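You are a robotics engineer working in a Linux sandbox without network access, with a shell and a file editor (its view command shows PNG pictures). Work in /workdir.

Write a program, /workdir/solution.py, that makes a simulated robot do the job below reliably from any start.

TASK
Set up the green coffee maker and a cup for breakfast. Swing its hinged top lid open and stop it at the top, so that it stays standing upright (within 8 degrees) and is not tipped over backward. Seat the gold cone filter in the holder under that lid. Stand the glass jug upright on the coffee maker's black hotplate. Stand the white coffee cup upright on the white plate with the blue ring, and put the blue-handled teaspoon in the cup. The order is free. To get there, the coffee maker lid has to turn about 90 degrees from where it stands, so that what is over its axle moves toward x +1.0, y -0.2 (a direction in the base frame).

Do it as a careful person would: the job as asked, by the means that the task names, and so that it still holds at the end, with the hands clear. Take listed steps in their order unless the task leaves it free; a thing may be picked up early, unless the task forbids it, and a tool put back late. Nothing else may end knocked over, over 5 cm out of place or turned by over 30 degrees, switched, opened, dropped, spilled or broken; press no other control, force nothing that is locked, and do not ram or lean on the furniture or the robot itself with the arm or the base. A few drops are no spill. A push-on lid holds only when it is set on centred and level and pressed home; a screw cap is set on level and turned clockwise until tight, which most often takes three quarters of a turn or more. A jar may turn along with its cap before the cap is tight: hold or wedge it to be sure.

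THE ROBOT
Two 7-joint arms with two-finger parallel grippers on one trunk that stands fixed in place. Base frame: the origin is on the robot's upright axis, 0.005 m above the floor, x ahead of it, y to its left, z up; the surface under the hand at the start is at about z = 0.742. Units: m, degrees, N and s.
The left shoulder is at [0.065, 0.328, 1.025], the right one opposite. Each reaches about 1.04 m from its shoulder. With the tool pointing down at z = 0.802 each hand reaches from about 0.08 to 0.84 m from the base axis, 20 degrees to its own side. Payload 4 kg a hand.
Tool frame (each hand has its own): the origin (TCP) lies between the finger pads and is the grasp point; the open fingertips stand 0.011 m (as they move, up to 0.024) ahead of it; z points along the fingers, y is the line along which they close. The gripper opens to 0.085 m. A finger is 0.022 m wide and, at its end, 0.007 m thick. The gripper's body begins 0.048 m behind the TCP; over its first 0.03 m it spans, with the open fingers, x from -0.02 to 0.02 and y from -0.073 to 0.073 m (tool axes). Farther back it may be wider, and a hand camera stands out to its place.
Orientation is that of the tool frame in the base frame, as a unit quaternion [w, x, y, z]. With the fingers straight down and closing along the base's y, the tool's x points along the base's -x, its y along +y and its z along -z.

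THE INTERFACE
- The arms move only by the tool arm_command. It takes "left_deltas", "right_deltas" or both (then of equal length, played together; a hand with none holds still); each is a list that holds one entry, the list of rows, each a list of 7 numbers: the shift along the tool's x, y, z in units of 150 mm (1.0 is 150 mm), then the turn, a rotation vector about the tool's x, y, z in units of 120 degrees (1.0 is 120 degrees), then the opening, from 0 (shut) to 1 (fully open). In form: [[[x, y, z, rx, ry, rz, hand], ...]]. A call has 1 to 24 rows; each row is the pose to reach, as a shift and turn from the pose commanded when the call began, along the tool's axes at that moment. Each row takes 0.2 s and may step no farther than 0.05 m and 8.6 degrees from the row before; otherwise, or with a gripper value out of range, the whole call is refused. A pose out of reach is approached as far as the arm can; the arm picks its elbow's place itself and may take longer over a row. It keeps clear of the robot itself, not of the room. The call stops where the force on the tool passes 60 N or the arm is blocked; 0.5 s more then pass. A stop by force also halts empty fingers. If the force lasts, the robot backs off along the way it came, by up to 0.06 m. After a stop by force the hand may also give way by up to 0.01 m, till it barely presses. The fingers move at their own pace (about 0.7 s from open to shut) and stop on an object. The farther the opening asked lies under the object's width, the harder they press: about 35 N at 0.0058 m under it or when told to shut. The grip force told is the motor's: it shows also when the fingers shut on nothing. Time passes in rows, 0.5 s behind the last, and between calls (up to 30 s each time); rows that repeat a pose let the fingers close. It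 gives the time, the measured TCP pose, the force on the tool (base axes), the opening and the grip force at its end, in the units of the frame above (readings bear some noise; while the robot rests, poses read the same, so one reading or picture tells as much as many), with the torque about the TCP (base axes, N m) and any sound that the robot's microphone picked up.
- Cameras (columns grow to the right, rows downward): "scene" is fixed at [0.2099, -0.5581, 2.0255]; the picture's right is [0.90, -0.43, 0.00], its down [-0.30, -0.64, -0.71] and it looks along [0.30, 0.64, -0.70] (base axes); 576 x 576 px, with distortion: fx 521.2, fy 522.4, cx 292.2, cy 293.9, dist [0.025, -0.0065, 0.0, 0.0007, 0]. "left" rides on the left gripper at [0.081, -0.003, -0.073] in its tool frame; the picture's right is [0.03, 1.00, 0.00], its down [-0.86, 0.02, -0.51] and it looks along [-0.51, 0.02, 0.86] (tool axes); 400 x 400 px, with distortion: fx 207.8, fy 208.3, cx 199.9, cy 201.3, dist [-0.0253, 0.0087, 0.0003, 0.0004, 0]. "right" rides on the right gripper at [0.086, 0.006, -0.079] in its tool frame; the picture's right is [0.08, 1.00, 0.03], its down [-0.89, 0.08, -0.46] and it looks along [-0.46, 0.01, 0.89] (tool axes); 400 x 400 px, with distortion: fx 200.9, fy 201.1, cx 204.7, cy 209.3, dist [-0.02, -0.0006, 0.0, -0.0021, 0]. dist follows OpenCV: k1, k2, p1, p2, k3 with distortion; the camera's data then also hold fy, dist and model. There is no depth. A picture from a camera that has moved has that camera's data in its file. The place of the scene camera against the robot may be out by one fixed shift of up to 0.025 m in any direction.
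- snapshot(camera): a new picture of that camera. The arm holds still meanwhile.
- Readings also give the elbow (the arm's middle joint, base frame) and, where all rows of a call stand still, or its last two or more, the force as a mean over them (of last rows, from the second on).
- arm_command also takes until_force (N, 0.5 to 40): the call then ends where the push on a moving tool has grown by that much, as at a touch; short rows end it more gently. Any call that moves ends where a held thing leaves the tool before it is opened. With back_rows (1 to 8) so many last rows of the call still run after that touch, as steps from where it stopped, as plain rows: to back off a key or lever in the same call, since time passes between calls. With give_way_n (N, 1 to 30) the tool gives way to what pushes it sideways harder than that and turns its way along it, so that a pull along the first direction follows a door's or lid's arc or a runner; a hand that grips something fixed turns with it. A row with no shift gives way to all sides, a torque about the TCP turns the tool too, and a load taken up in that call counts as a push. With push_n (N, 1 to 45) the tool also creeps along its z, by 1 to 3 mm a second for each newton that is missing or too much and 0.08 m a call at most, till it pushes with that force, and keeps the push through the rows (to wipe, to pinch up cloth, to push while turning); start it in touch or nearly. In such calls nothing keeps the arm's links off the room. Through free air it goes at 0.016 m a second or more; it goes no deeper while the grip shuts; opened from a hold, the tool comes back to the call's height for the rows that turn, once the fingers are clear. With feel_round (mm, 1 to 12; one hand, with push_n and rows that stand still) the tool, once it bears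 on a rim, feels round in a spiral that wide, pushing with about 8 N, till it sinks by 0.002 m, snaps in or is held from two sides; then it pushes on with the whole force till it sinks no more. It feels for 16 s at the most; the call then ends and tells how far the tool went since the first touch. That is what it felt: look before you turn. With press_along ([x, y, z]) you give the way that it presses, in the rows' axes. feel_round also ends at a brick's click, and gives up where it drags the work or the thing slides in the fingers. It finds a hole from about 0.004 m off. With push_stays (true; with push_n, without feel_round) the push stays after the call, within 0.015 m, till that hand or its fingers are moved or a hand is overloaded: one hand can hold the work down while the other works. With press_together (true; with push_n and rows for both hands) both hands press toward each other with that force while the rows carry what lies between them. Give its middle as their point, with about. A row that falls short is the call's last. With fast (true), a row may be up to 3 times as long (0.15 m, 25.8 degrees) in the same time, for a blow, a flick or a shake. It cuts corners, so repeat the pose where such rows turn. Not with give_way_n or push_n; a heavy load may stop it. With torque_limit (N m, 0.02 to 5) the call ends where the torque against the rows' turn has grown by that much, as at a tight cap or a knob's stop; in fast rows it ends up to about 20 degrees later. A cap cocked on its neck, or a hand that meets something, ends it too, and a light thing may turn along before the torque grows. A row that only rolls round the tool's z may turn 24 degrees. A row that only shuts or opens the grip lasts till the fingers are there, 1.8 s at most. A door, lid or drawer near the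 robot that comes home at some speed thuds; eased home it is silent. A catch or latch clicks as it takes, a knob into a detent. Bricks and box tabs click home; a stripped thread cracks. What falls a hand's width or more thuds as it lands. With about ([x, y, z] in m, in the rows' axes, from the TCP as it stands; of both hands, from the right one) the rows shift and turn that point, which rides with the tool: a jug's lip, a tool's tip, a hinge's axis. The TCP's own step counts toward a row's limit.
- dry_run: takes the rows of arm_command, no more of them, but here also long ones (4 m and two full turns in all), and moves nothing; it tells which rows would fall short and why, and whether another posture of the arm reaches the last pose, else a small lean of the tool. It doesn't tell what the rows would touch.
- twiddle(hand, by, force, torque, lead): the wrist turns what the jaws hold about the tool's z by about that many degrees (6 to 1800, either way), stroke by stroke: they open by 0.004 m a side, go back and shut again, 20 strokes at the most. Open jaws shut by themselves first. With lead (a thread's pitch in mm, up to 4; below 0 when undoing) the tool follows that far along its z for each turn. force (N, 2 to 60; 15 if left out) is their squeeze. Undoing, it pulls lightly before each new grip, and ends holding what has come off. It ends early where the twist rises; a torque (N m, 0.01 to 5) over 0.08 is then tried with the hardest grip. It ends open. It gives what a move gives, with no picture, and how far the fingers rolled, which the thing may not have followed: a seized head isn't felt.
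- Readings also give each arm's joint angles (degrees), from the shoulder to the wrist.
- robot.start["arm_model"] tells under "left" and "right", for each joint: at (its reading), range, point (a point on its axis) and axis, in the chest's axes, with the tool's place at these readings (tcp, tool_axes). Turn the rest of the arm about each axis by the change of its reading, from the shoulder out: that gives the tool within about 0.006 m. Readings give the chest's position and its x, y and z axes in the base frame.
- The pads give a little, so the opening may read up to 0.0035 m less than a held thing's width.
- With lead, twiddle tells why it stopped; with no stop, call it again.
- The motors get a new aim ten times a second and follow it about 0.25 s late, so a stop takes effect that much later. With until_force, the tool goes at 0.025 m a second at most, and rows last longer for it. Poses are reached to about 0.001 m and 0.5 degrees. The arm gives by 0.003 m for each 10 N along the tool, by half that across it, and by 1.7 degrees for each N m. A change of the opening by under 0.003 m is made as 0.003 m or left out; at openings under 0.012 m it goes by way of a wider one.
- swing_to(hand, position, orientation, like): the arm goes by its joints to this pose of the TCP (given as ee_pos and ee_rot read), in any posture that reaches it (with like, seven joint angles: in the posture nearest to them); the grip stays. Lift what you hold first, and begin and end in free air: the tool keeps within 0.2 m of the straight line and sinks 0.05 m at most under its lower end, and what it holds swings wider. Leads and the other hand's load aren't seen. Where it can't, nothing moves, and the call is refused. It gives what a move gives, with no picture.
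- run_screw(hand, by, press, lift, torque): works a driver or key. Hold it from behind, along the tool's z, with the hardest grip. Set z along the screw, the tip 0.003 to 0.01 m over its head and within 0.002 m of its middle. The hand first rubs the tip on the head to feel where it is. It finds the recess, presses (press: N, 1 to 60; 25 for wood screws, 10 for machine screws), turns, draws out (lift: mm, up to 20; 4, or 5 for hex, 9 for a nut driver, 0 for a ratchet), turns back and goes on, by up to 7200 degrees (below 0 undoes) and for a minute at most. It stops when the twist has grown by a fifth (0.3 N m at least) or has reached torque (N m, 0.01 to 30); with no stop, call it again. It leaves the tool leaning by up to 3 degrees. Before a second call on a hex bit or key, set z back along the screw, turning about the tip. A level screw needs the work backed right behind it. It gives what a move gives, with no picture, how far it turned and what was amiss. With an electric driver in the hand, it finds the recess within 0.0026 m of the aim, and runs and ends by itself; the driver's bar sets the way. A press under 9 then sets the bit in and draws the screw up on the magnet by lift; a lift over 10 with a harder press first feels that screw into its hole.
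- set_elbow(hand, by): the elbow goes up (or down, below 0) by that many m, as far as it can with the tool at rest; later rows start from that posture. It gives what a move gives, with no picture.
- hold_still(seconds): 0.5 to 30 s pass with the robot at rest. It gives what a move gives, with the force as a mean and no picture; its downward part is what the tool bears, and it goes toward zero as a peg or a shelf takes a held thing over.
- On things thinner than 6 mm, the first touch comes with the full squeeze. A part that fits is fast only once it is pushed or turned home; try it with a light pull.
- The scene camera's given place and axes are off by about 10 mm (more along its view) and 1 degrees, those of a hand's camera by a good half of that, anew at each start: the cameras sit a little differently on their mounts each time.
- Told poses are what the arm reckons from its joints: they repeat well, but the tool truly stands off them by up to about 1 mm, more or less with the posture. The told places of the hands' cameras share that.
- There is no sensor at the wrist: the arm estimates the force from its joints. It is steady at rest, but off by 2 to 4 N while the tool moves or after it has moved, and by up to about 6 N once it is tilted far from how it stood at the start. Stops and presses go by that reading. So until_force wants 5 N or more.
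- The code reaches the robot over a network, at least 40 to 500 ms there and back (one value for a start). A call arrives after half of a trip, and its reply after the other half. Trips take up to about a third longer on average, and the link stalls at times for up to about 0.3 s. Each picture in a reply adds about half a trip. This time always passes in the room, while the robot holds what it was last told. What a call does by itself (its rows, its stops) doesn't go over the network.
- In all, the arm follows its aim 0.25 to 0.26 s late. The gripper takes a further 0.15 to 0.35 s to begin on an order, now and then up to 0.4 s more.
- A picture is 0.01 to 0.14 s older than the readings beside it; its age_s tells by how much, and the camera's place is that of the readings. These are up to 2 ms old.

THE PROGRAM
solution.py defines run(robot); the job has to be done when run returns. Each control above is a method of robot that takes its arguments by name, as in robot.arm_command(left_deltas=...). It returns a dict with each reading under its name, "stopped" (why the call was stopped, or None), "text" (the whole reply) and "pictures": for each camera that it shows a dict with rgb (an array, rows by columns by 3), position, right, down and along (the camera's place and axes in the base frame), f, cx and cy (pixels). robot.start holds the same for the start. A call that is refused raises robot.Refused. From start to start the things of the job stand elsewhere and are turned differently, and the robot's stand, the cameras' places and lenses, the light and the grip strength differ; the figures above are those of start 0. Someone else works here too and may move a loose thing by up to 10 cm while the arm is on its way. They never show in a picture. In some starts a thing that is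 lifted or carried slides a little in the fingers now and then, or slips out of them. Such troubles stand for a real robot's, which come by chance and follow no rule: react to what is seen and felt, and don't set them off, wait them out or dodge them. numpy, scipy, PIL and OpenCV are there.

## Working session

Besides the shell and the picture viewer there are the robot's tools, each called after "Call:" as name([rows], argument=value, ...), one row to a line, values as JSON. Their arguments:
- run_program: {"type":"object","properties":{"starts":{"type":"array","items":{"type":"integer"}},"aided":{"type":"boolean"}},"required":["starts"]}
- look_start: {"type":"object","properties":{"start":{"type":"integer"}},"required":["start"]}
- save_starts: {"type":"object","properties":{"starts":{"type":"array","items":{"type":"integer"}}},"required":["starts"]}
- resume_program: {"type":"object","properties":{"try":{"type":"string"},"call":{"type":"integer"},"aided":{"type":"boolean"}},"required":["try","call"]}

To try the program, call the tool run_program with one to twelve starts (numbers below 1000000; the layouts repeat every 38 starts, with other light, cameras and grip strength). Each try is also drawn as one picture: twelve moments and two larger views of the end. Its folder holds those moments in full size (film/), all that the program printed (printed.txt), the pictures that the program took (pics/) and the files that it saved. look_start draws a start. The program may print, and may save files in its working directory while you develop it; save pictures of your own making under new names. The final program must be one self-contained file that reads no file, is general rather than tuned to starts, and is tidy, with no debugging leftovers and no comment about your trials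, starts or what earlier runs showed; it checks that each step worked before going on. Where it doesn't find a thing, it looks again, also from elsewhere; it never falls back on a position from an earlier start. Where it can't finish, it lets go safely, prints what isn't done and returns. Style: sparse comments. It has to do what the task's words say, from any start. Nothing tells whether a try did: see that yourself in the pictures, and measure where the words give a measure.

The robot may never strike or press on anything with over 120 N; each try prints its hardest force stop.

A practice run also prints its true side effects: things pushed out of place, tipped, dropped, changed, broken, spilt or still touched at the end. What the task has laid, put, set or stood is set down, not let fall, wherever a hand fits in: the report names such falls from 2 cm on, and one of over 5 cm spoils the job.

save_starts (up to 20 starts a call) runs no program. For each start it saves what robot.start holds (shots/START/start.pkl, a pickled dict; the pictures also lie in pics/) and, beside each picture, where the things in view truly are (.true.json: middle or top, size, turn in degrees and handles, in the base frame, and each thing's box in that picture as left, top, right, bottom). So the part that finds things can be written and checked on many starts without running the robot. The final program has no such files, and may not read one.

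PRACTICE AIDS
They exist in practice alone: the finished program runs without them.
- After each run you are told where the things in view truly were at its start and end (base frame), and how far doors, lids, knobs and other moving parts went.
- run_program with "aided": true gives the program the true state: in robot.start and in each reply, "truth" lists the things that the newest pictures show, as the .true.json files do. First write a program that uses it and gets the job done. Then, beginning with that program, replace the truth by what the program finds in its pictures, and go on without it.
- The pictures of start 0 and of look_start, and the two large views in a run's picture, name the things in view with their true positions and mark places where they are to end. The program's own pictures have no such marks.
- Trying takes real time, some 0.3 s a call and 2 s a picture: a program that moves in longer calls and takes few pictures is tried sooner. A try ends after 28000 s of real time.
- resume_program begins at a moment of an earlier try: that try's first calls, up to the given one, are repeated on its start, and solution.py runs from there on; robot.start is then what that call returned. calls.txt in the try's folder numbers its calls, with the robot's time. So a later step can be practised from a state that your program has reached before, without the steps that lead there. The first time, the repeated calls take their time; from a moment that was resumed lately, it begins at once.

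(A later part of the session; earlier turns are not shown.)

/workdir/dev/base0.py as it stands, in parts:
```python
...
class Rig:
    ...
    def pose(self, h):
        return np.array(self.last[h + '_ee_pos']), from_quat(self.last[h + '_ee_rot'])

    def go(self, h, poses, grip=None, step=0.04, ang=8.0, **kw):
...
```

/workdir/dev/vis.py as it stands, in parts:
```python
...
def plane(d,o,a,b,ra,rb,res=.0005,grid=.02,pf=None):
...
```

View /workdir/dev/a.png

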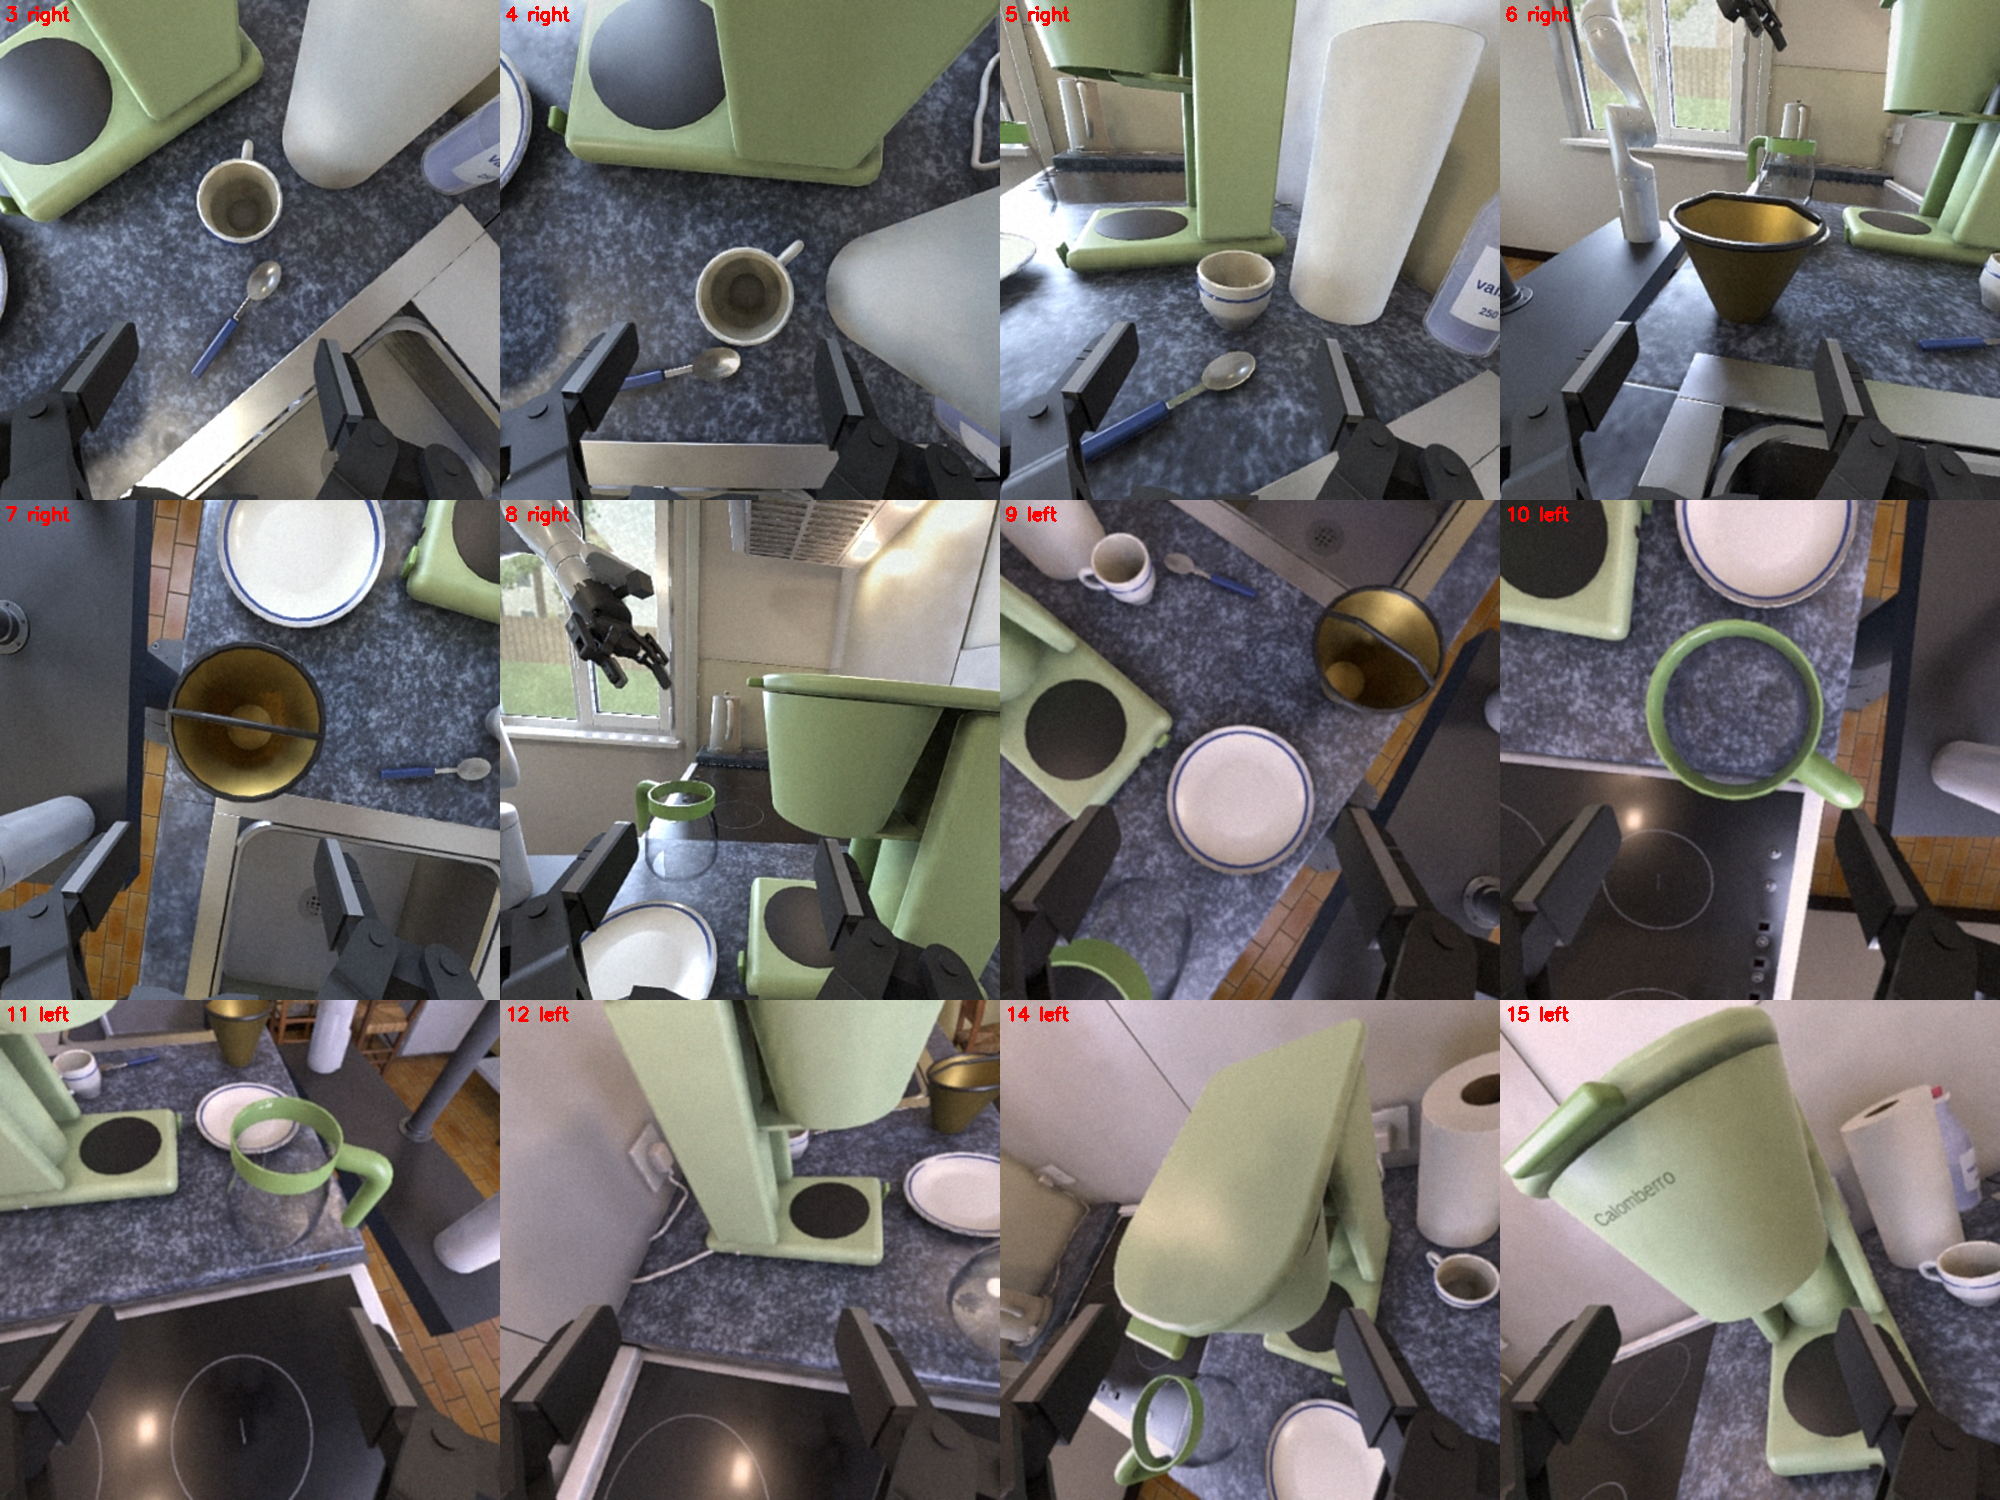

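```bash
mkdir -p /workdir/dev/src; cd /workdir/dev; cat > src/a_head.py <<'E'
"""Sets up the coffee maker (lid, filter, jug) and a cup with a spoon on the plate."""
import itertools
from types import SimpleNamespace as Thing

import cv2
import numpy as np
from scipy.optimize import least_squares
from scipy.spatial.transform import Rotation as Rot

UP = np.array([0.0, 0.0, 1.0])
HANDS = ("left", "right")
FULL_OPEN = 0.085


class Failed(Exception):
    pass


def unit(v):
    return np.asarray(v, float) / np.linalg.norm(v)


def heading(deg):
    a = np.radians(deg)
    return np.stack([np.cos(a), np.sin(a), np.zeros_like(a)], -1)


def bearing(v):
    return float(np.degrees(np.arctan2(v[1], v[0])))


def wrap(deg, period=360.0):
    return (deg + period / 2) % period - period / 2


def at(xy, z):
    return np.array([xy[0], xy[1], z])


def apart(a, b):
    return float(np.hypot(a[0] - b[0], a[1] - b[1]))


def turn(axis, deg):
    return cv2.Rodrigues(unit(axis) * np.radians(deg))[0]


def rotvec(R):
    return Rot.from_matrix(R).as_rotvec()


def tool_frame(azimuth, lean, roll=0.0):
    """Fingers lean from straight down toward the azimuth; without roll the camera is on top."""
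    h = heading(azimuth)
    s, c = np.sin(np.radians(lean)), np.cos(np.radians(lean))
    z, x = h * s - UP * c, h * c + UP * s
    return np.column_stack([x, np.cross(z, x), z]) @ turn(UP, roll)
E
cat > src/b_cam.py <<'E'


# ---------------------------------------------------------------- cameras

class View:
    """A picture with its camera; mount is that camera's shared correction (turn, shift)."""

    def __init__(self, picture, name, mount, tool=None, width=FULL_OPEN):
        self.name, self.mount, self.tool = name, mount, tool
        self.rgb = np.asarray(picture["rgb"], np.float32)
        self.told_axes = np.array([picture[k] for k in ("right", "down", "along")], float)
        self.told_place = np.array(picture["position"], float)
        self.focal = np.array([picture["f"], picture.get("fy", picture["f"])])
        self.middle = np.array([picture["cx"], picture["cy"]])
        self.dist = np.array(picture.get("dist", np.zeros(5)), float)
        self.clear = np.ones(self.rgb.shape[:2], np.uint8)
        if tool is not None:
            self.hide_fingers(width)

    def hide_fingers(self, width):
        p, R = self.tool
        tip, gap = fingertip(width), width / 2
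        for side in (-1, 1):
            pad = itertools.product((-0.017, 0.017), (gap - 0.007, gap + 0.02), (tip + 0.004, tip - 0.045))
            link = itertools.product((-0.024, 0.024), (gap - 0.012, gap + 0.045), (tip - 0.036, -0.06))
            for corners in (pad, link):
                pixels = self.project(p + (np.array(list(corners)) * [1, side, 1]) @ R.T)
                cv2.fillConvexPoly(self.clear, cv2.convexHull(pixels.astype(np.int32)), 0)

    def frame(self):
        return cv2.Rodrigues(self.mount[:3])[0] @ self.told_axes, self.told_place + self.mount[3:] @ self.told_axes

    @property
    def place(self):
        return self.frame()[1]

    def distort(self, x, y):
        k1, k2, p1, p2, k3 = self.dist
        r = np.minimum(x * x + y * y, 3.0)
        gain = 1 + r * (k1 + r * (k2 + r * k3))
        return np.stack([x * gain + 2 * p1 * x * y + p2 * (r + 2 * x * x),
                         y * gain + p1 * (r + 2 * y * y) + 2 * p2 * x * y], -1)

    def project(self, points):
        axes, place = self.frame()
        q = (points - place) @ axes.T
        depth = np.maximum(q[..., 2], 1e-4)
        x, y = np.clip(q[..., 0] / depth, -9, 9), np.clip(q[..., 1] / depth, -9, 9)
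        return self.distort(x, y) * self.focal + self.middle

    def rays(self, pixels):
        seen = (pixels - self.middle) / self.focal
        true = seen.copy()
        for _ in range(4):
            true += seen - self.distort(true[..., 0], true[..., 1])
        return np.concatenate([true, np.ones_like(true[..., :1])], -1) @ self.frame()[0]

    def on_level(self, pixels, z):
        rays, place = self.rays(pixels), self.place
        return place + rays * (z - place[2]) / rays[..., 2:]

    def sample(self, points, image=None):
        """Colours at a 2-D array of points, and whether each is in view."""
        pixels = self.project(points).astype(np.float32)
        image = self.rgb if image is None else image
        colours = cv2.remap(image, pixels, None, cv2.INTER_LINEAR, borderMode=cv2.BORDER_REPLICATE)
        return colours, cv2.remap(self.clear, pixels, None, cv2.INTER_NEAREST) > 0


def fingertip(width):
    """How far the fingertips stand ahead of the TCP."""
    return float(np.interp(width, [0, 0.02, 0.04, 0.06, 0.075, 0.085], [0.024, 0.0235, 0.0215, 0.018, 0.0143, 0.011]))


def level_grid(x_range, y_range, z, step):
    x, y = np.meshgrid(np.arange(*x_range, step), np.arange(*y_range, step))
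    return np.stack([x, y, np.full_like(x, z)], -1)


def blur(image, sigma):
    return cv2.GaussianBlur(image, (0, 0), sigma)


def texture_matches(views, z, reach):
    """Pairs of pixels that show the same bit of the speckled worktop."""
    step, half = 0.002, 12
    grid = level_grid((0.2, 0.95), (-0.42, 0.5), z, step)
    maps = []
    for view in views:
        rgb, clear = view.sample(grid)
        grey = np.log(rgb.mean(-1) + 10)
        band = blur(grey, 0.8) - blur(grey, 3.5)
        rough = blur(np.abs(band), 2.5)
        speckled = (clear & (rough > 0.02) & (rough < 0.2)).astype(np.float32)
        maps.append((band / (rough + 0.03) * clear, cv2.blur(speckled, (2 * half, 2 * half)) > 0.9))
    edge = half + reach
    spots = list(itertools.product(range(edge, grid.shape[0] - edge, 14), range(edge, grid.shape[1] - edge, 14)))
    matches = []
    for i, j in itertools.combinations(range(len(views)), 2):
        (a, good_a), (b, good_b) = maps[i], maps[j]
        here, shifts = [], []
        for r, c in spots:
            if not (good_a[r, c] and good_b[r, c]):
                continue
            fit = cv2.matchTemplate(b[r - edge:r + edge + 1, c - edge:c + edge + 1],
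                                    a[r - half:r + half + 1, c - half:c + half + 1], cv2.TM_CCOEFF_NORMED)
            _, best, _, (x, y) = cv2.minMaxLoc(fit)
            if best < 0.6 or min(x, y) == 0 or max(x, y) == 2 * reach:
                continue
            shift = [x - reach + peak_offset(*fit[y, x - 1:x + 2]), y - reach + peak_offset(*fit[y - 1:y + 2, x]), 0]
            fit[max(y - 3, 0):y + 4, max(x - 3, 0):x + 4] = 0
            if fit.max() < best - 0.25:
                here.append(grid[r, c])
                shifts.append(shift)
        if len(here) >= 4:
            here = np.array(here)
            matches.append((views[i], views[j], views[i].project(here), views[j].project(here + np.array(shifts) * step)))
    return matches


def peak_offset(before, peak, after):
    return 0.5 * (after - before) / np.maximum(2 * peak - before - after, 1e-9)


def calibrate(views, z):
    """Corrects the cameras' mounts so that all views agree on the worktop; returns its height."""
    mounts = list({view.name: view.mount for view in views}.values())
    spread = np.tile([0.012] * 3 + [0.006] * 3, len(mounts))
    for reach in (24, 6):
        matches = texture_matches(views, z, reach)
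        if sum(len(m[2]) for m in matches) < 60:
            raise Failed("the worktop is not made out")

        def misfit(x):
            for k, mount in enumerate(mounts):
                mount[:] = x[6 * k:6 * k + 6]
            gaps = [(a.on_level(pa, x[-1]) - b.on_level(pb, x[-1]))[:, :2].ravel() for a, b, pa, pb in matches]
            gaps = np.concatenate(gaps) / 0.0007
            return np.concatenate([np.sign(gaps) * np.sqrt(np.log1p(gaps ** 2)), x[:-1] / spread])

        x = least_squares(misfit, np.append(np.concatenate(mounts), z), x_scale=0.01, max_nfev=40).x
        r = misfit(x)
        print('cal', len(r), np.median(np.abs(r)), np.round(x * 1000, 1))  # DEV
        z = x[-1]
    return z
E
cat > lib.py <<'E'
import glob,pickle
for f in sorted(glob.glob('/workdir/dev/src/*.py')): exec(compile(open(f).read(),f,'exec'))
def from_quat(q): return Rot.from_quat([q[1],q[2],q[3],q[0]]).as_matrix()
def load_old(run):
    S=pickle.load(open(run+'/shots.pkl','rb')); M={k:np.zeros(6) for k in ('left','right','scene')}
    V=[]
    for s in S:
        c=s['cam']; l=s['last']
        V.append(View(s,c,M[c]) if c=='scene' else View(s,c,M[c],(np.array(l[c+'_ee_pos']),from_quat(l[c+'_ee_rot'])),l[c+'_grip_width']))
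    return V
E
time python3 -c "
from lib import *
V=load_old('../runs/004_start0')
z=calibrate([V[i] for i in (0,1,2,9)],.9)
V=load_old('../runs/004_start0')
z=calibrate([V[i] for i in (0,1,2,7,9,10,16)],.9)
V=load_old('../runs/004_start0')
z=calibrate([V[i] for i in (0,1,2,3,4,7,9,10,11,12,16)],.9)
pickle.dump(V,open('V4.pkl','wb'))
"
```

```text
cal 682 0.2081852673165635 [ -8.8   5.7   6.2   5.5  -5.3  -4.5  -4.3   5.2  -4.1   9.4   1.7   7.3
 900.1]
cal 764 0.1776165904912024 [ -9.    5.8   6.4   5.6  -5.2  -4.5  -3.8   5.2  -3.7   9.5   1.6   7.2
 900. ]
cal 1534 0.24013371179635462 [ -8.1   4.9   3.2   5.3  -4.    2.2  -5.7   4.9  -7.1   8.8   2.1  14.7
  -5.5  12.4   3.8   5.7  -5.5  -5.3 893.2]
cal 1772 0.22743097144954866 [ -8.2   4.8   3.3   5.3  -3.9   2.3  -5.3   4.8  -7.    8.7   2.   14.7
  -6.1  13.5   3.5   7.3  -4.5  -4.8 893.1]
cal 3360 0.3274685404886386 [-8.100e+00  3.000e+00  1.300e+00  4.000e+00 -4.000e+00  2.000e-01
 -5.600e+00  5.700e+00 -7.600e+00  9.600e+00  2.100e+00  1.220e+01
 -4.300e+00  1.070e+01  3.000e+00  3.600e+00 -8.500e+00 -6.900e+00
  8.954e+02]
cal 3852 0.31416382341004456 [ -8.2   3.    1.3   4.   -3.9   0.   -5.8   5.6  -7.7   9.5   2.1  12.2
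  -5.2  11.3   3.1   4.4  -7.2  -6.6 895.5]
real	0m8.788s
user	0m12.481s
sys	0m0.232s
```

```bash
cd /workdir/dev; python3 -c "
from lib import *
from vis import plane
V=pickle.load(open('V4.pkl','rb'))
def pl(i,*a,**k): return plane({'rgb':V[i].rgb.astype(np.uint8)},*a,pf=V[i].project,**k)
H=np.array([.617,.08,.8952]); u=heading(-9.2); v=heading(80.8)
r1=np.hstack([pl(i,H,u,UP,(-.13,.2),(-.01,.35),.0005) for i in (8,5,12)])
r2=np.hstack([pl(i,H+UP*z,u,v,(-.13,.2),(-.12,.12),.0005) for i,z in ((2,.03),(1,.03),(14,.321))])
r3=np.hstack([pl(i,H+UP*z,u,v,(-.13,.2),(-.12,.12),.0005) for i,z in ((4,.03),(9,.03),(13,.321))])
cv2.imwrite('a.png',np.vstack([r1,r2,r3]))
J=np.array([.42,.251,.8952])-.0245*heading(145); F=np.array([.38,-.137,.8952]); C=np.array([.668,-.106,.8952]); S=np.array([.597,-.169,.8952]); P=np.array([.418,.052,.8952])
r1=np.hstack([pl(11,J,heading(145),UP,(-.08,.12),(-.02,.16),.0004,.01),pl(10,J+UP*.139,heading(145),heading(235),(-.08,.12),(-.09,.09),.0004,.01),pl(6,F,heading(-5),UP,(-.1,.1),(-.02,.16),.0004,.01),pl(7,F+UP*.09,heading(-5),heading(85),(-.1,.1),(-.09,.09),.0004,.01)])
r2=np.hstack([pl(5,C,heading(-30),UP,(-.05,.05),(-.02,.08),.0002,.01),pl(4,C+UP*.052,heading(38),heading(128),(-.04,.06),(-.05,.05),.0002,.01),pl(3,S+UP*.005,heading(9),heading(99),(-.075,.075),(-.075,.075),.0003,.01),pl(9,P+UP*.018,heading(0),heading(90),(-.1,.1),(-.1,.1),.0004,.01)])
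r3=np.hstack([pl(8,J,heading(170),UP,(-.08,.12),(-.02,.16),.0004,.01),pl(6,J,heading(180),UP,(-.08,.12),(-.02,.16),.0004,.01),pl(5,S,heading(9),UP,(-.075,.075),(-.06,.075),.0003,.01)[:450],pl(15,C,heading(38),UP,(-.04,.06),(-.02,.07),.0002,.01)[:450]])
cv2.imwrite('b.png',np.vstack([r1,r2,r3]))
"
```

```text
(no output)
```

View /workdir/dev/a.png

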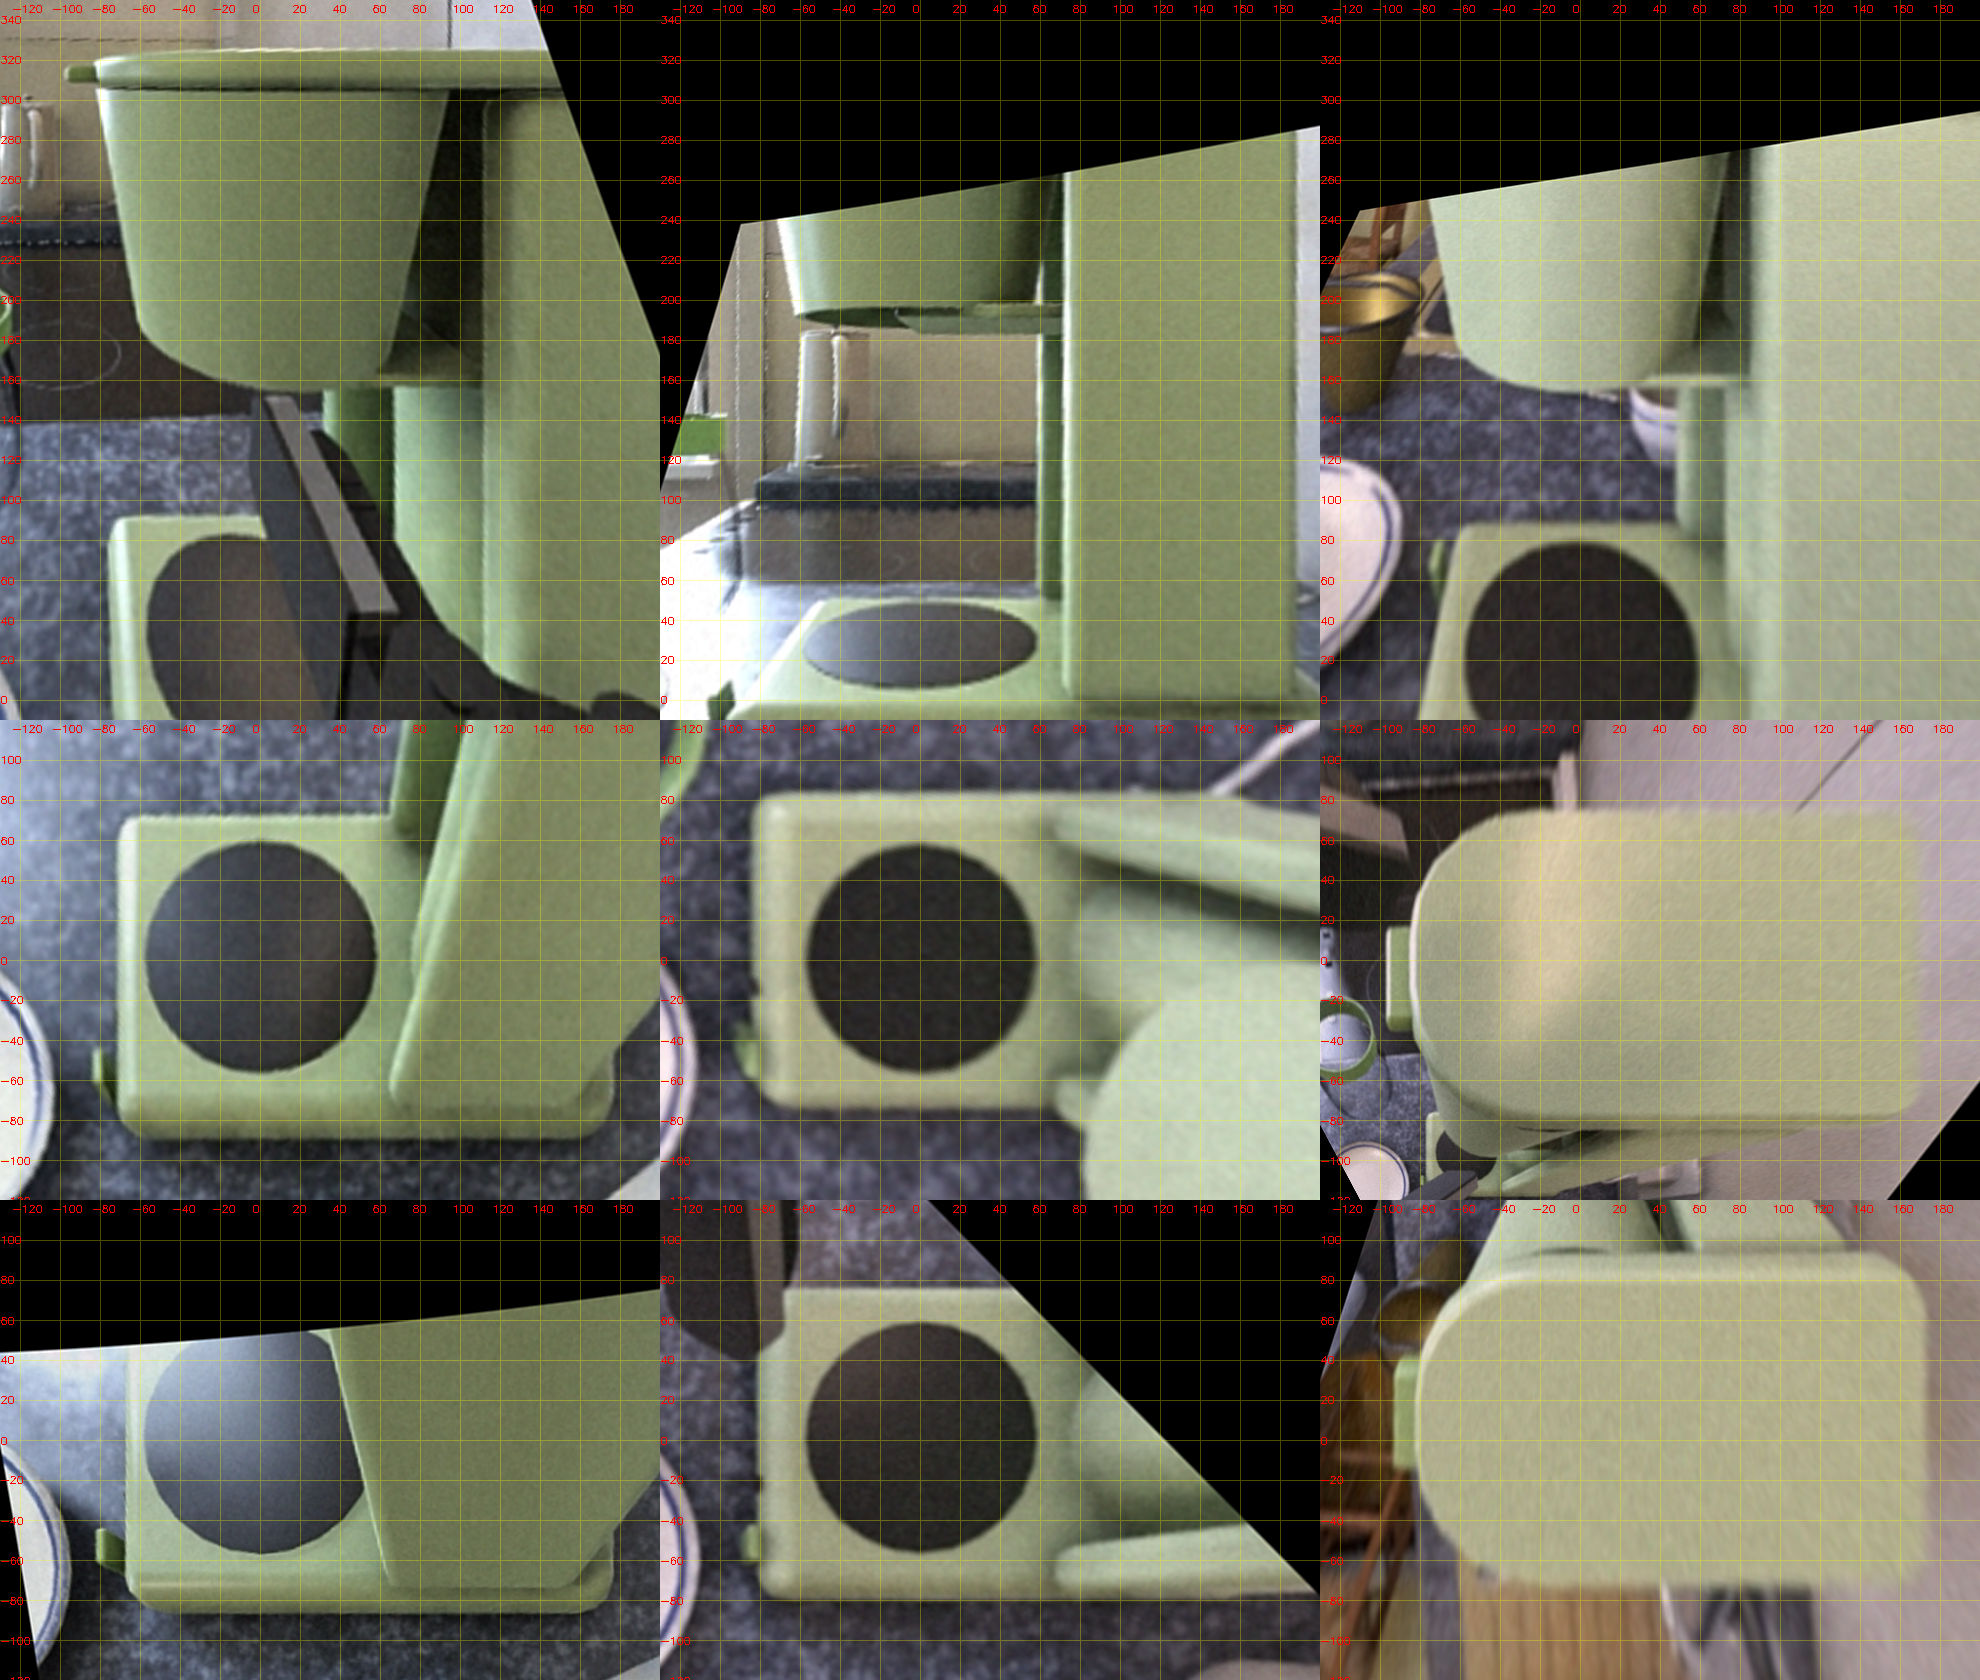

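View /workdir/dev/b.png

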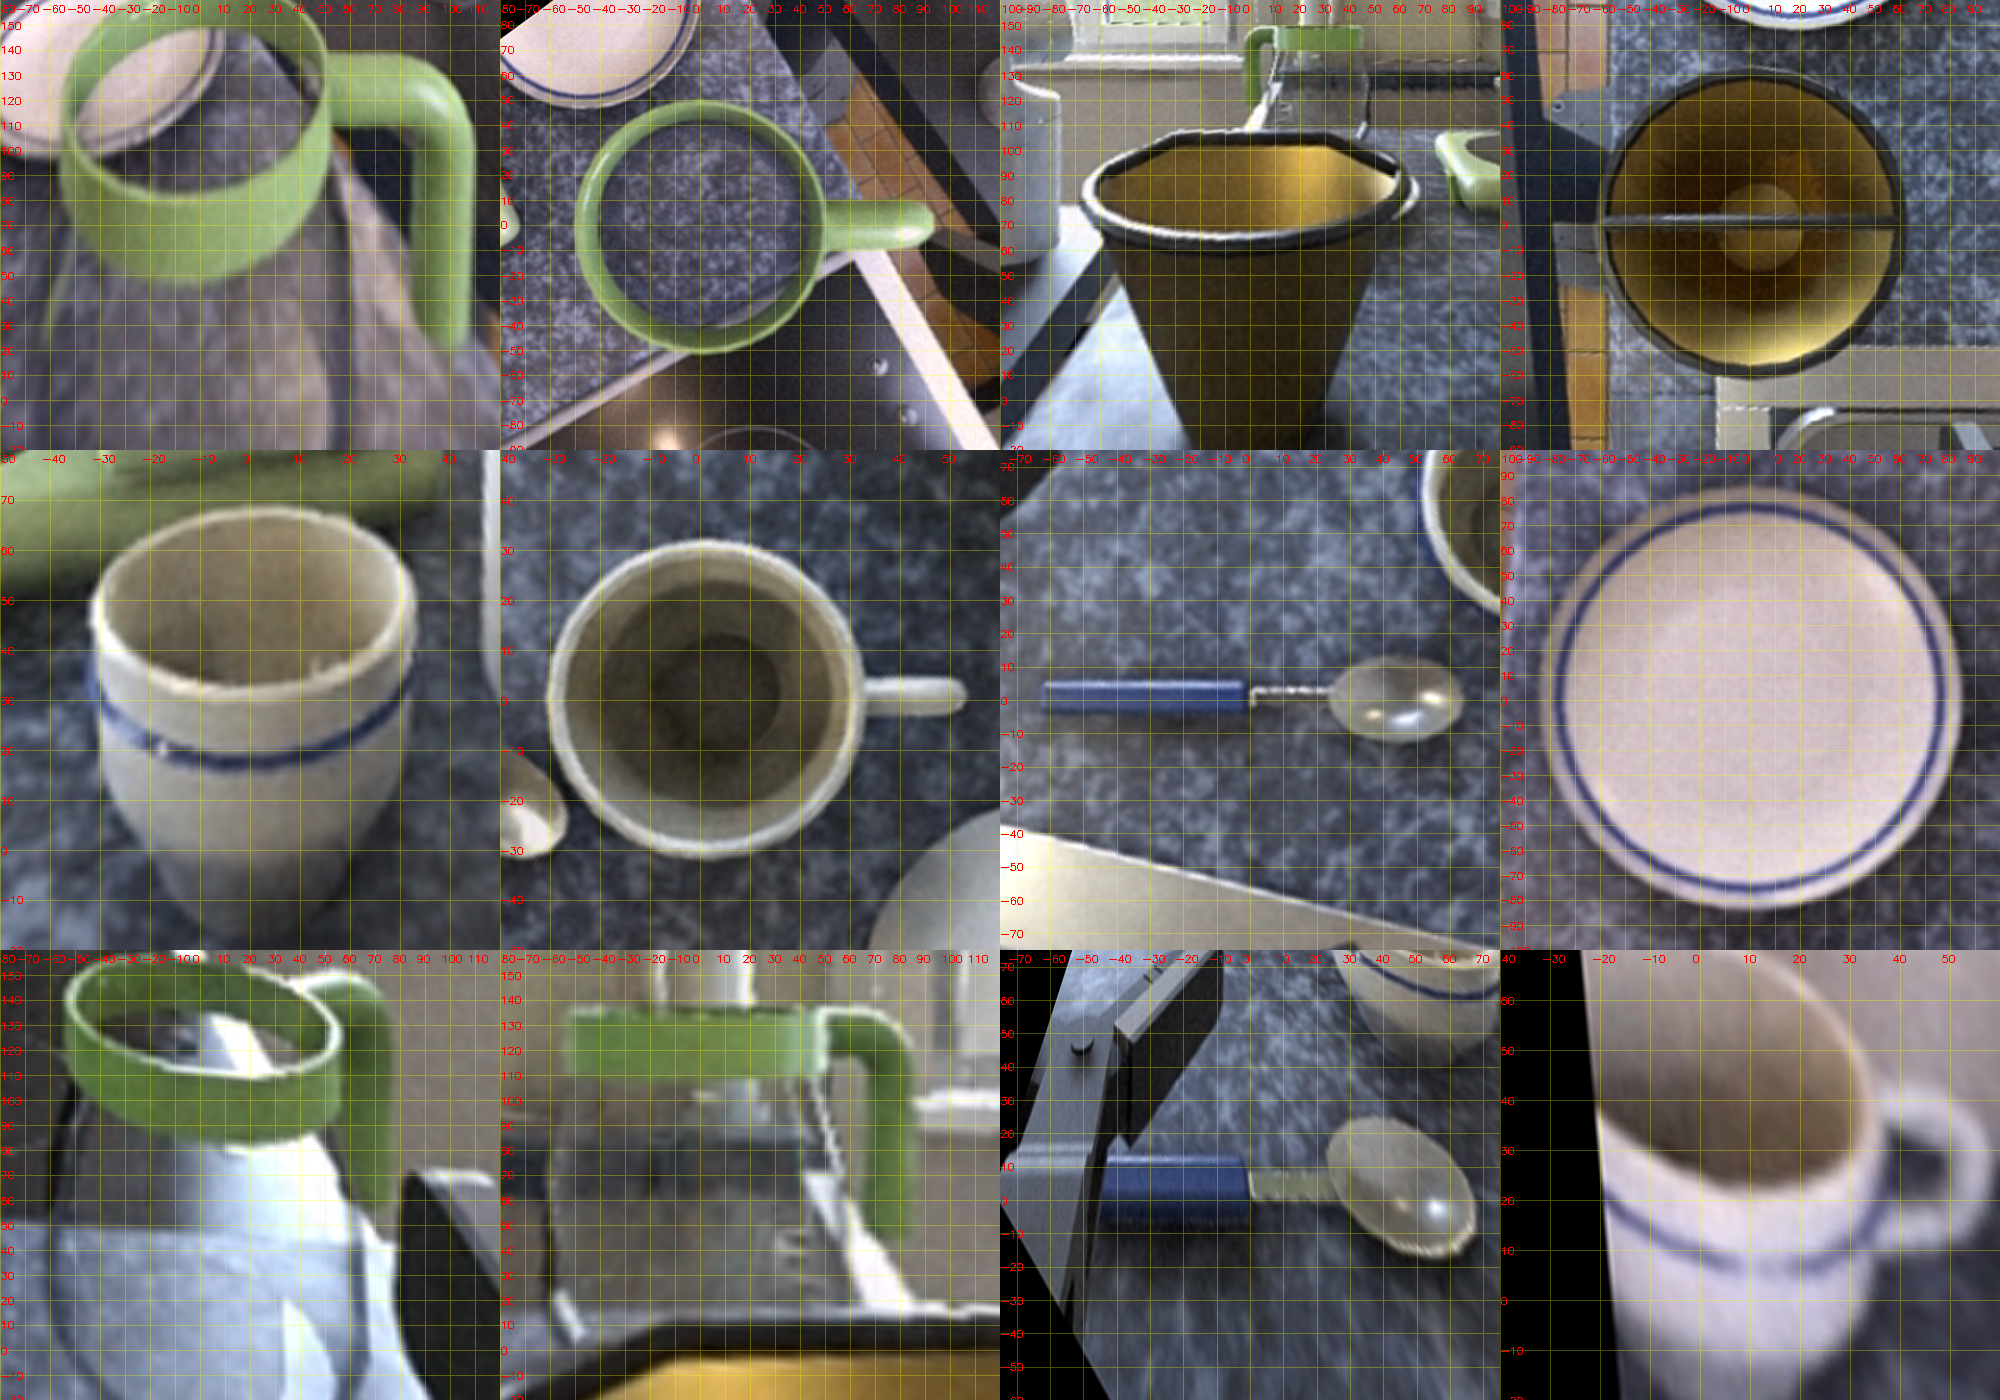

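```bash
cd /workdir/dev; cat > e3.py <<'E'

def run(robot):
    g = Rig(robot)
    rng = np.random.default_rng(0)
    log = []
    for h, s in (('right', -1), ('left', 1)):
        g.go(h, [([.37, .33 * s, 1.2], tool_frame(-90 * s, 0)), ([.36, .33 * s, 1.2], tool_frame(-30 * s, 40))])
    for h, s in (('right', -1), ('left', 1)):
        for k in range(36):
            p = [rng.uniform(.33, .6 if s < 0 else .42), s * rng.uniform(.16 if s < 0 else 0, .3), rng.uniform(1.12, 1.3)]
            R = tool_frame(-s * rng.uniform(0, 100), rng.uniform(15, 80), rng.uniform(-40, 40))
            for rep in range(2 if k % 3 == 0 else 1):
                a = (g.cmd[h], g.last[h + '_joint angles'], g.last['time'])
                g.go(h, [(p, R)] * (10 if rep else 1))
                log.append((h, a, (g.cmd[h], g.last[h + '_joint angles'], g.last['time']), rep, g.pose(h)))
        g.go(h, [([.36, .33 * s, 1.2], tool_frame(-30 * s, 40))])
    pickle.dump(log, open('log.pkl', 'wb'))
E
cat base0.py e3.py > ../solution.py
```

```text
(no output)
```

Call:
run_program(starts=[3], aided=true)

```text
start 3: the program ran to its end; ended at 253 s after 100 calls; force stops 0; side effects: none; picture: runs/005_start3/film.png
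truly, at the start (base frame, m): coffee maker lid middle [0.71, 0.128, 1.211], turned to -0.0 degrees (shut 0.0, open 100.0); coffee filter middle [0.454, -0.135, 0.952], turned -86.0 degrees; coffee jug middle [0.426, 0.259, 0.968], turned 18.0 degrees; coffee maker hotplate top [0.661, 0.13, 0.928], turned -93.0 degrees; coffee cup middle [0.673, -0.113, 0.927], turned -75.0 degrees; side plate middle [0.452, 0.071, 0.909], turned -97.0 degrees; teaspoon middle [0.773, -0.112, 0.902], turned -70.0 degrees; coffee cup1 top [0.669, -0.099, 0.902], turned -75.0 degrees; hob plus key middle [0.405, 0.448, 0.87], slid to -0.0 (shut 0.0, open 0.002); hob minus key middle [0.404, 0.498, 0.87], slid to -0.0 (shut 0.0, open 0.002); small front ring key middle [0.403, 0.587, 0.87], slid to -0.0 (shut 0.0, open 0.002); coffee maker switch middle [0.578, 0.083, 0.914], turned to -10.0 degrees (shut -10.0, open 10.0); oven temperature dial middle [0.337, 0.483, 0.766], turned to 0.0 degrees (shut 0.0, open 300.0); large back ring key middle [0.402, 0.649, 0.87], slid to -0.0 (shut 0.0, open 0.002); coffee maker middle [0.709, 0.127, 1.051], turned -93.0 degrees
truly, at the end (base frame, m): coffee maker lid middle [0.71, 0.128, 1.211], turned to -0.0 degrees (shut 0.0, open 100.0); coffee filter middle [0.454, -0.135, 0.952], turned -86.0 degrees; coffee jug middle [0.426, 0.259, 0.968], turned 18.0 degrees; coffee maker hotplate top [0.661, 0.13, 0.928], turned -93.0 degrees; coffee cup middle [0.673, -0.113, 0.927], turned -75.0 degrees; side plate middle [0.452, 0.071, 0.909], turned -97.0 degrees; teaspoon middle [0.773, -0.112, 0.902], turned -70.0 degrees; coffee cup1 top [0.669, -0.099, 0.902], turned -75.0 degrees; hob plus key middle [0.405, 0.448, 0.87], slid to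 -0.0 (shut 0.0, open 0.002); hob minus key middle [0.404, 0.498, 0.87], slid to -0.0 (shut 0.0, open 0.002); small front ring key middle [0.403, 0.587, 0.87], slid to -0.0 (shut 0.0, open 0.002)
truly, parts that move: coffee maker lid turns from 0 (shut) to 100 (open) degrees: -0 at the start, -0 to -0 on the way, -0 at the end; hob plus key slides from 0 (shut) to 2 (open) mm: -0 at the start, -0 to -0 on the way, -0 at the end; hob minus key slides from 0 (shut) to 2 (open) mm: -0 at the start, -0 to -0 on the way, -0 at the end; small front ring key slides from 0 (shut) to 2 (open) mm: -0 at the start, -0 to -0 on the way, -0 at the end; coffee maker switch turns from -10 (shut) to 10 (open) degrees: -10 at the start, -10 to -10 on the way, -10 at the end; oven temperature dial turns from 0 (shut) to 300 (open) degrees: 0 at the start, 0 to 0 on the way, 0 at the end; large back ring key slides from 0 (shut) to 2 (open) mm: -0 at the start, -0 to -0 on the way, -0 at the end; tap spout turns from -20 (shut) to 75 (open) degrees: 0 at the start, 0 to 0 on the way, 0 at the end
6 0.0574 1.2957] err [-0.6  0.1  0.1] [ 0.1  0.1 -0. ] F [-1.6, -1.4, -0.2] w 0.0853 0.2 q [110.9, -9.9, 36.0, 83.9, 45.0, 82.5, -69.3] None []
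left t 220.1 p [0.35   0.2248 1.2354] err [-0.9  0.2 -0.5] [-0.  -0.   0.1] F [-0.6, 1.7, -0.7] w 0.0853 0.0 q [125.9, -44.0, 42.0, 82.0, 34.6, 107.2, -8.8] None []
left t 223.6 p [0.372  0.1426 1.1437] err [-4.8 14.6 16.4] [-3.3 -9.7  7.9] F [-3.4, -0.7, -0.3] w 0.0853 0.1 q [55.4, -29.1, 4.0, 145.0, 97.9, 24.4, -127.6] None []
left t 226.2 p [0.3719 0.1425 1.144 ] err [-4.9 14.5 16.7] [-3.3 -9.7  7.9] F [-3.5, -0.8, -0.3] w 0.0853 0.0 q [55.4, -29.2, 4.0, 145.0, 97.8, 24.4, -127.5] None []
left t 229.1 p [0.4259 0.2449 1.2179] err [19.2 -1.7 27.5] [-9.7 -6.8  5.2] F [-1.8, 1.2, -1.3] w 0.0853 0.1 q [36.4, -17.1, 51.8, 111.0, 132.8, -65.1, -77.1] None []
left t 232.1 p [0.425  0.2189 1.2698] err [19.7 -8.4 25.4] [ -6.  -11.4  -1.5] F [3.0, -1.0, -1.9] w 0.0853 0.2 q [-22.2, 19.4, -3.5, 71.3, 124.2, -117.3, -104.8] None []
left t 234.8 p [0.3837 0.042  1.2022] err [-13.6  16.    5.5] [-9.1 -3.6  7.7] F [-0.5, -0.8, 1.2] w 0.0853 0.0 q [27.2, 2.9, -11.2, 78.5, 175.3, -79.2, -134.8] None []
left t 237.5 p [0.3839 0.0421 1.2021] err [-13.4  16.1   5.4] [-9.1 -3.7  7.5] F [-0.3, -0.8, 1.1] w 0.0853 0.0 q [27.1, 2.9, -11.3, 78.4, 175.3, -79.2, -134.8] None []
left t 239.6 p [0.3207 0.0285 1.1898] err [-17.8  27.   11.7] [-11.4   2.1   4. ] F [2.3, -1.4, 1.4] w 0.0853 0.1 q [17.8, 9.5, -10.2, 77.6, 151.2, -94.4, -77.1] None []
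left t 241.8 p [0.3689 0.1899 1.3139] err [23.3 14.  21.4] [-10.8  -5.5  -3.1] F [1.1, 0.1, 0.3] w 0.0853 0.1 q [-14.4, -0.6, 15.1, 97.7, 111.2, -108.5, -75.9] None []
left t 243.7 p [0.4494 0.2556 1.2781] err [30.9  4.5 18. ] [-10.2  -6.9  -0.6] F [2.4, -0.9, 0.8] w 0.0853 0.1 q [-32.7, 24.9, -23.3, 56.0, 136.9, -117.5, -102.8] None []
left t 246.3 p [0.449  0.255  1.2777] err [30.5  3.9 17.6] [-10.3  -6.8  -0.5] F [2.0, -1.4, 0.5] w 0.0853 0.1 q [-32.6, 24.8, -23.2, 56.2, 136.8, -117.4, -102.6] None []
left t 248.8 p [0.3793 0.0813 1.2695] err [ 1.8 13.3  9.5] [-6.3 -7.8  7.1] F [0.4, 1.5, -0.1] w 0.0853 0.1 q [-43.0, -32.1, -40.1, 92.9, 140.9, -70.5, -151.4] None []
left t 251.0 p [0.404  0.2479 1.1597] err [13.5 19.8 19.9] [-10.   -5.4   4.2] F [1.4, 2.5, -1.8] w 0.0853 0.1 q [-29.2, 1.3, -12.4, 94.8, 144.9, -87.6, -81.4] None []
left t 252.7 p [0.3974 0.3475 1.2312] err [37.4 17.5 31.2] [-5.6 -8.   7.1] F [0.1, -0.7, -1.6] w 0.0853 0.0 q [-37.5, -9.0, -5.7, 89.1, 149.0, -88.7, -111.7] None []
```

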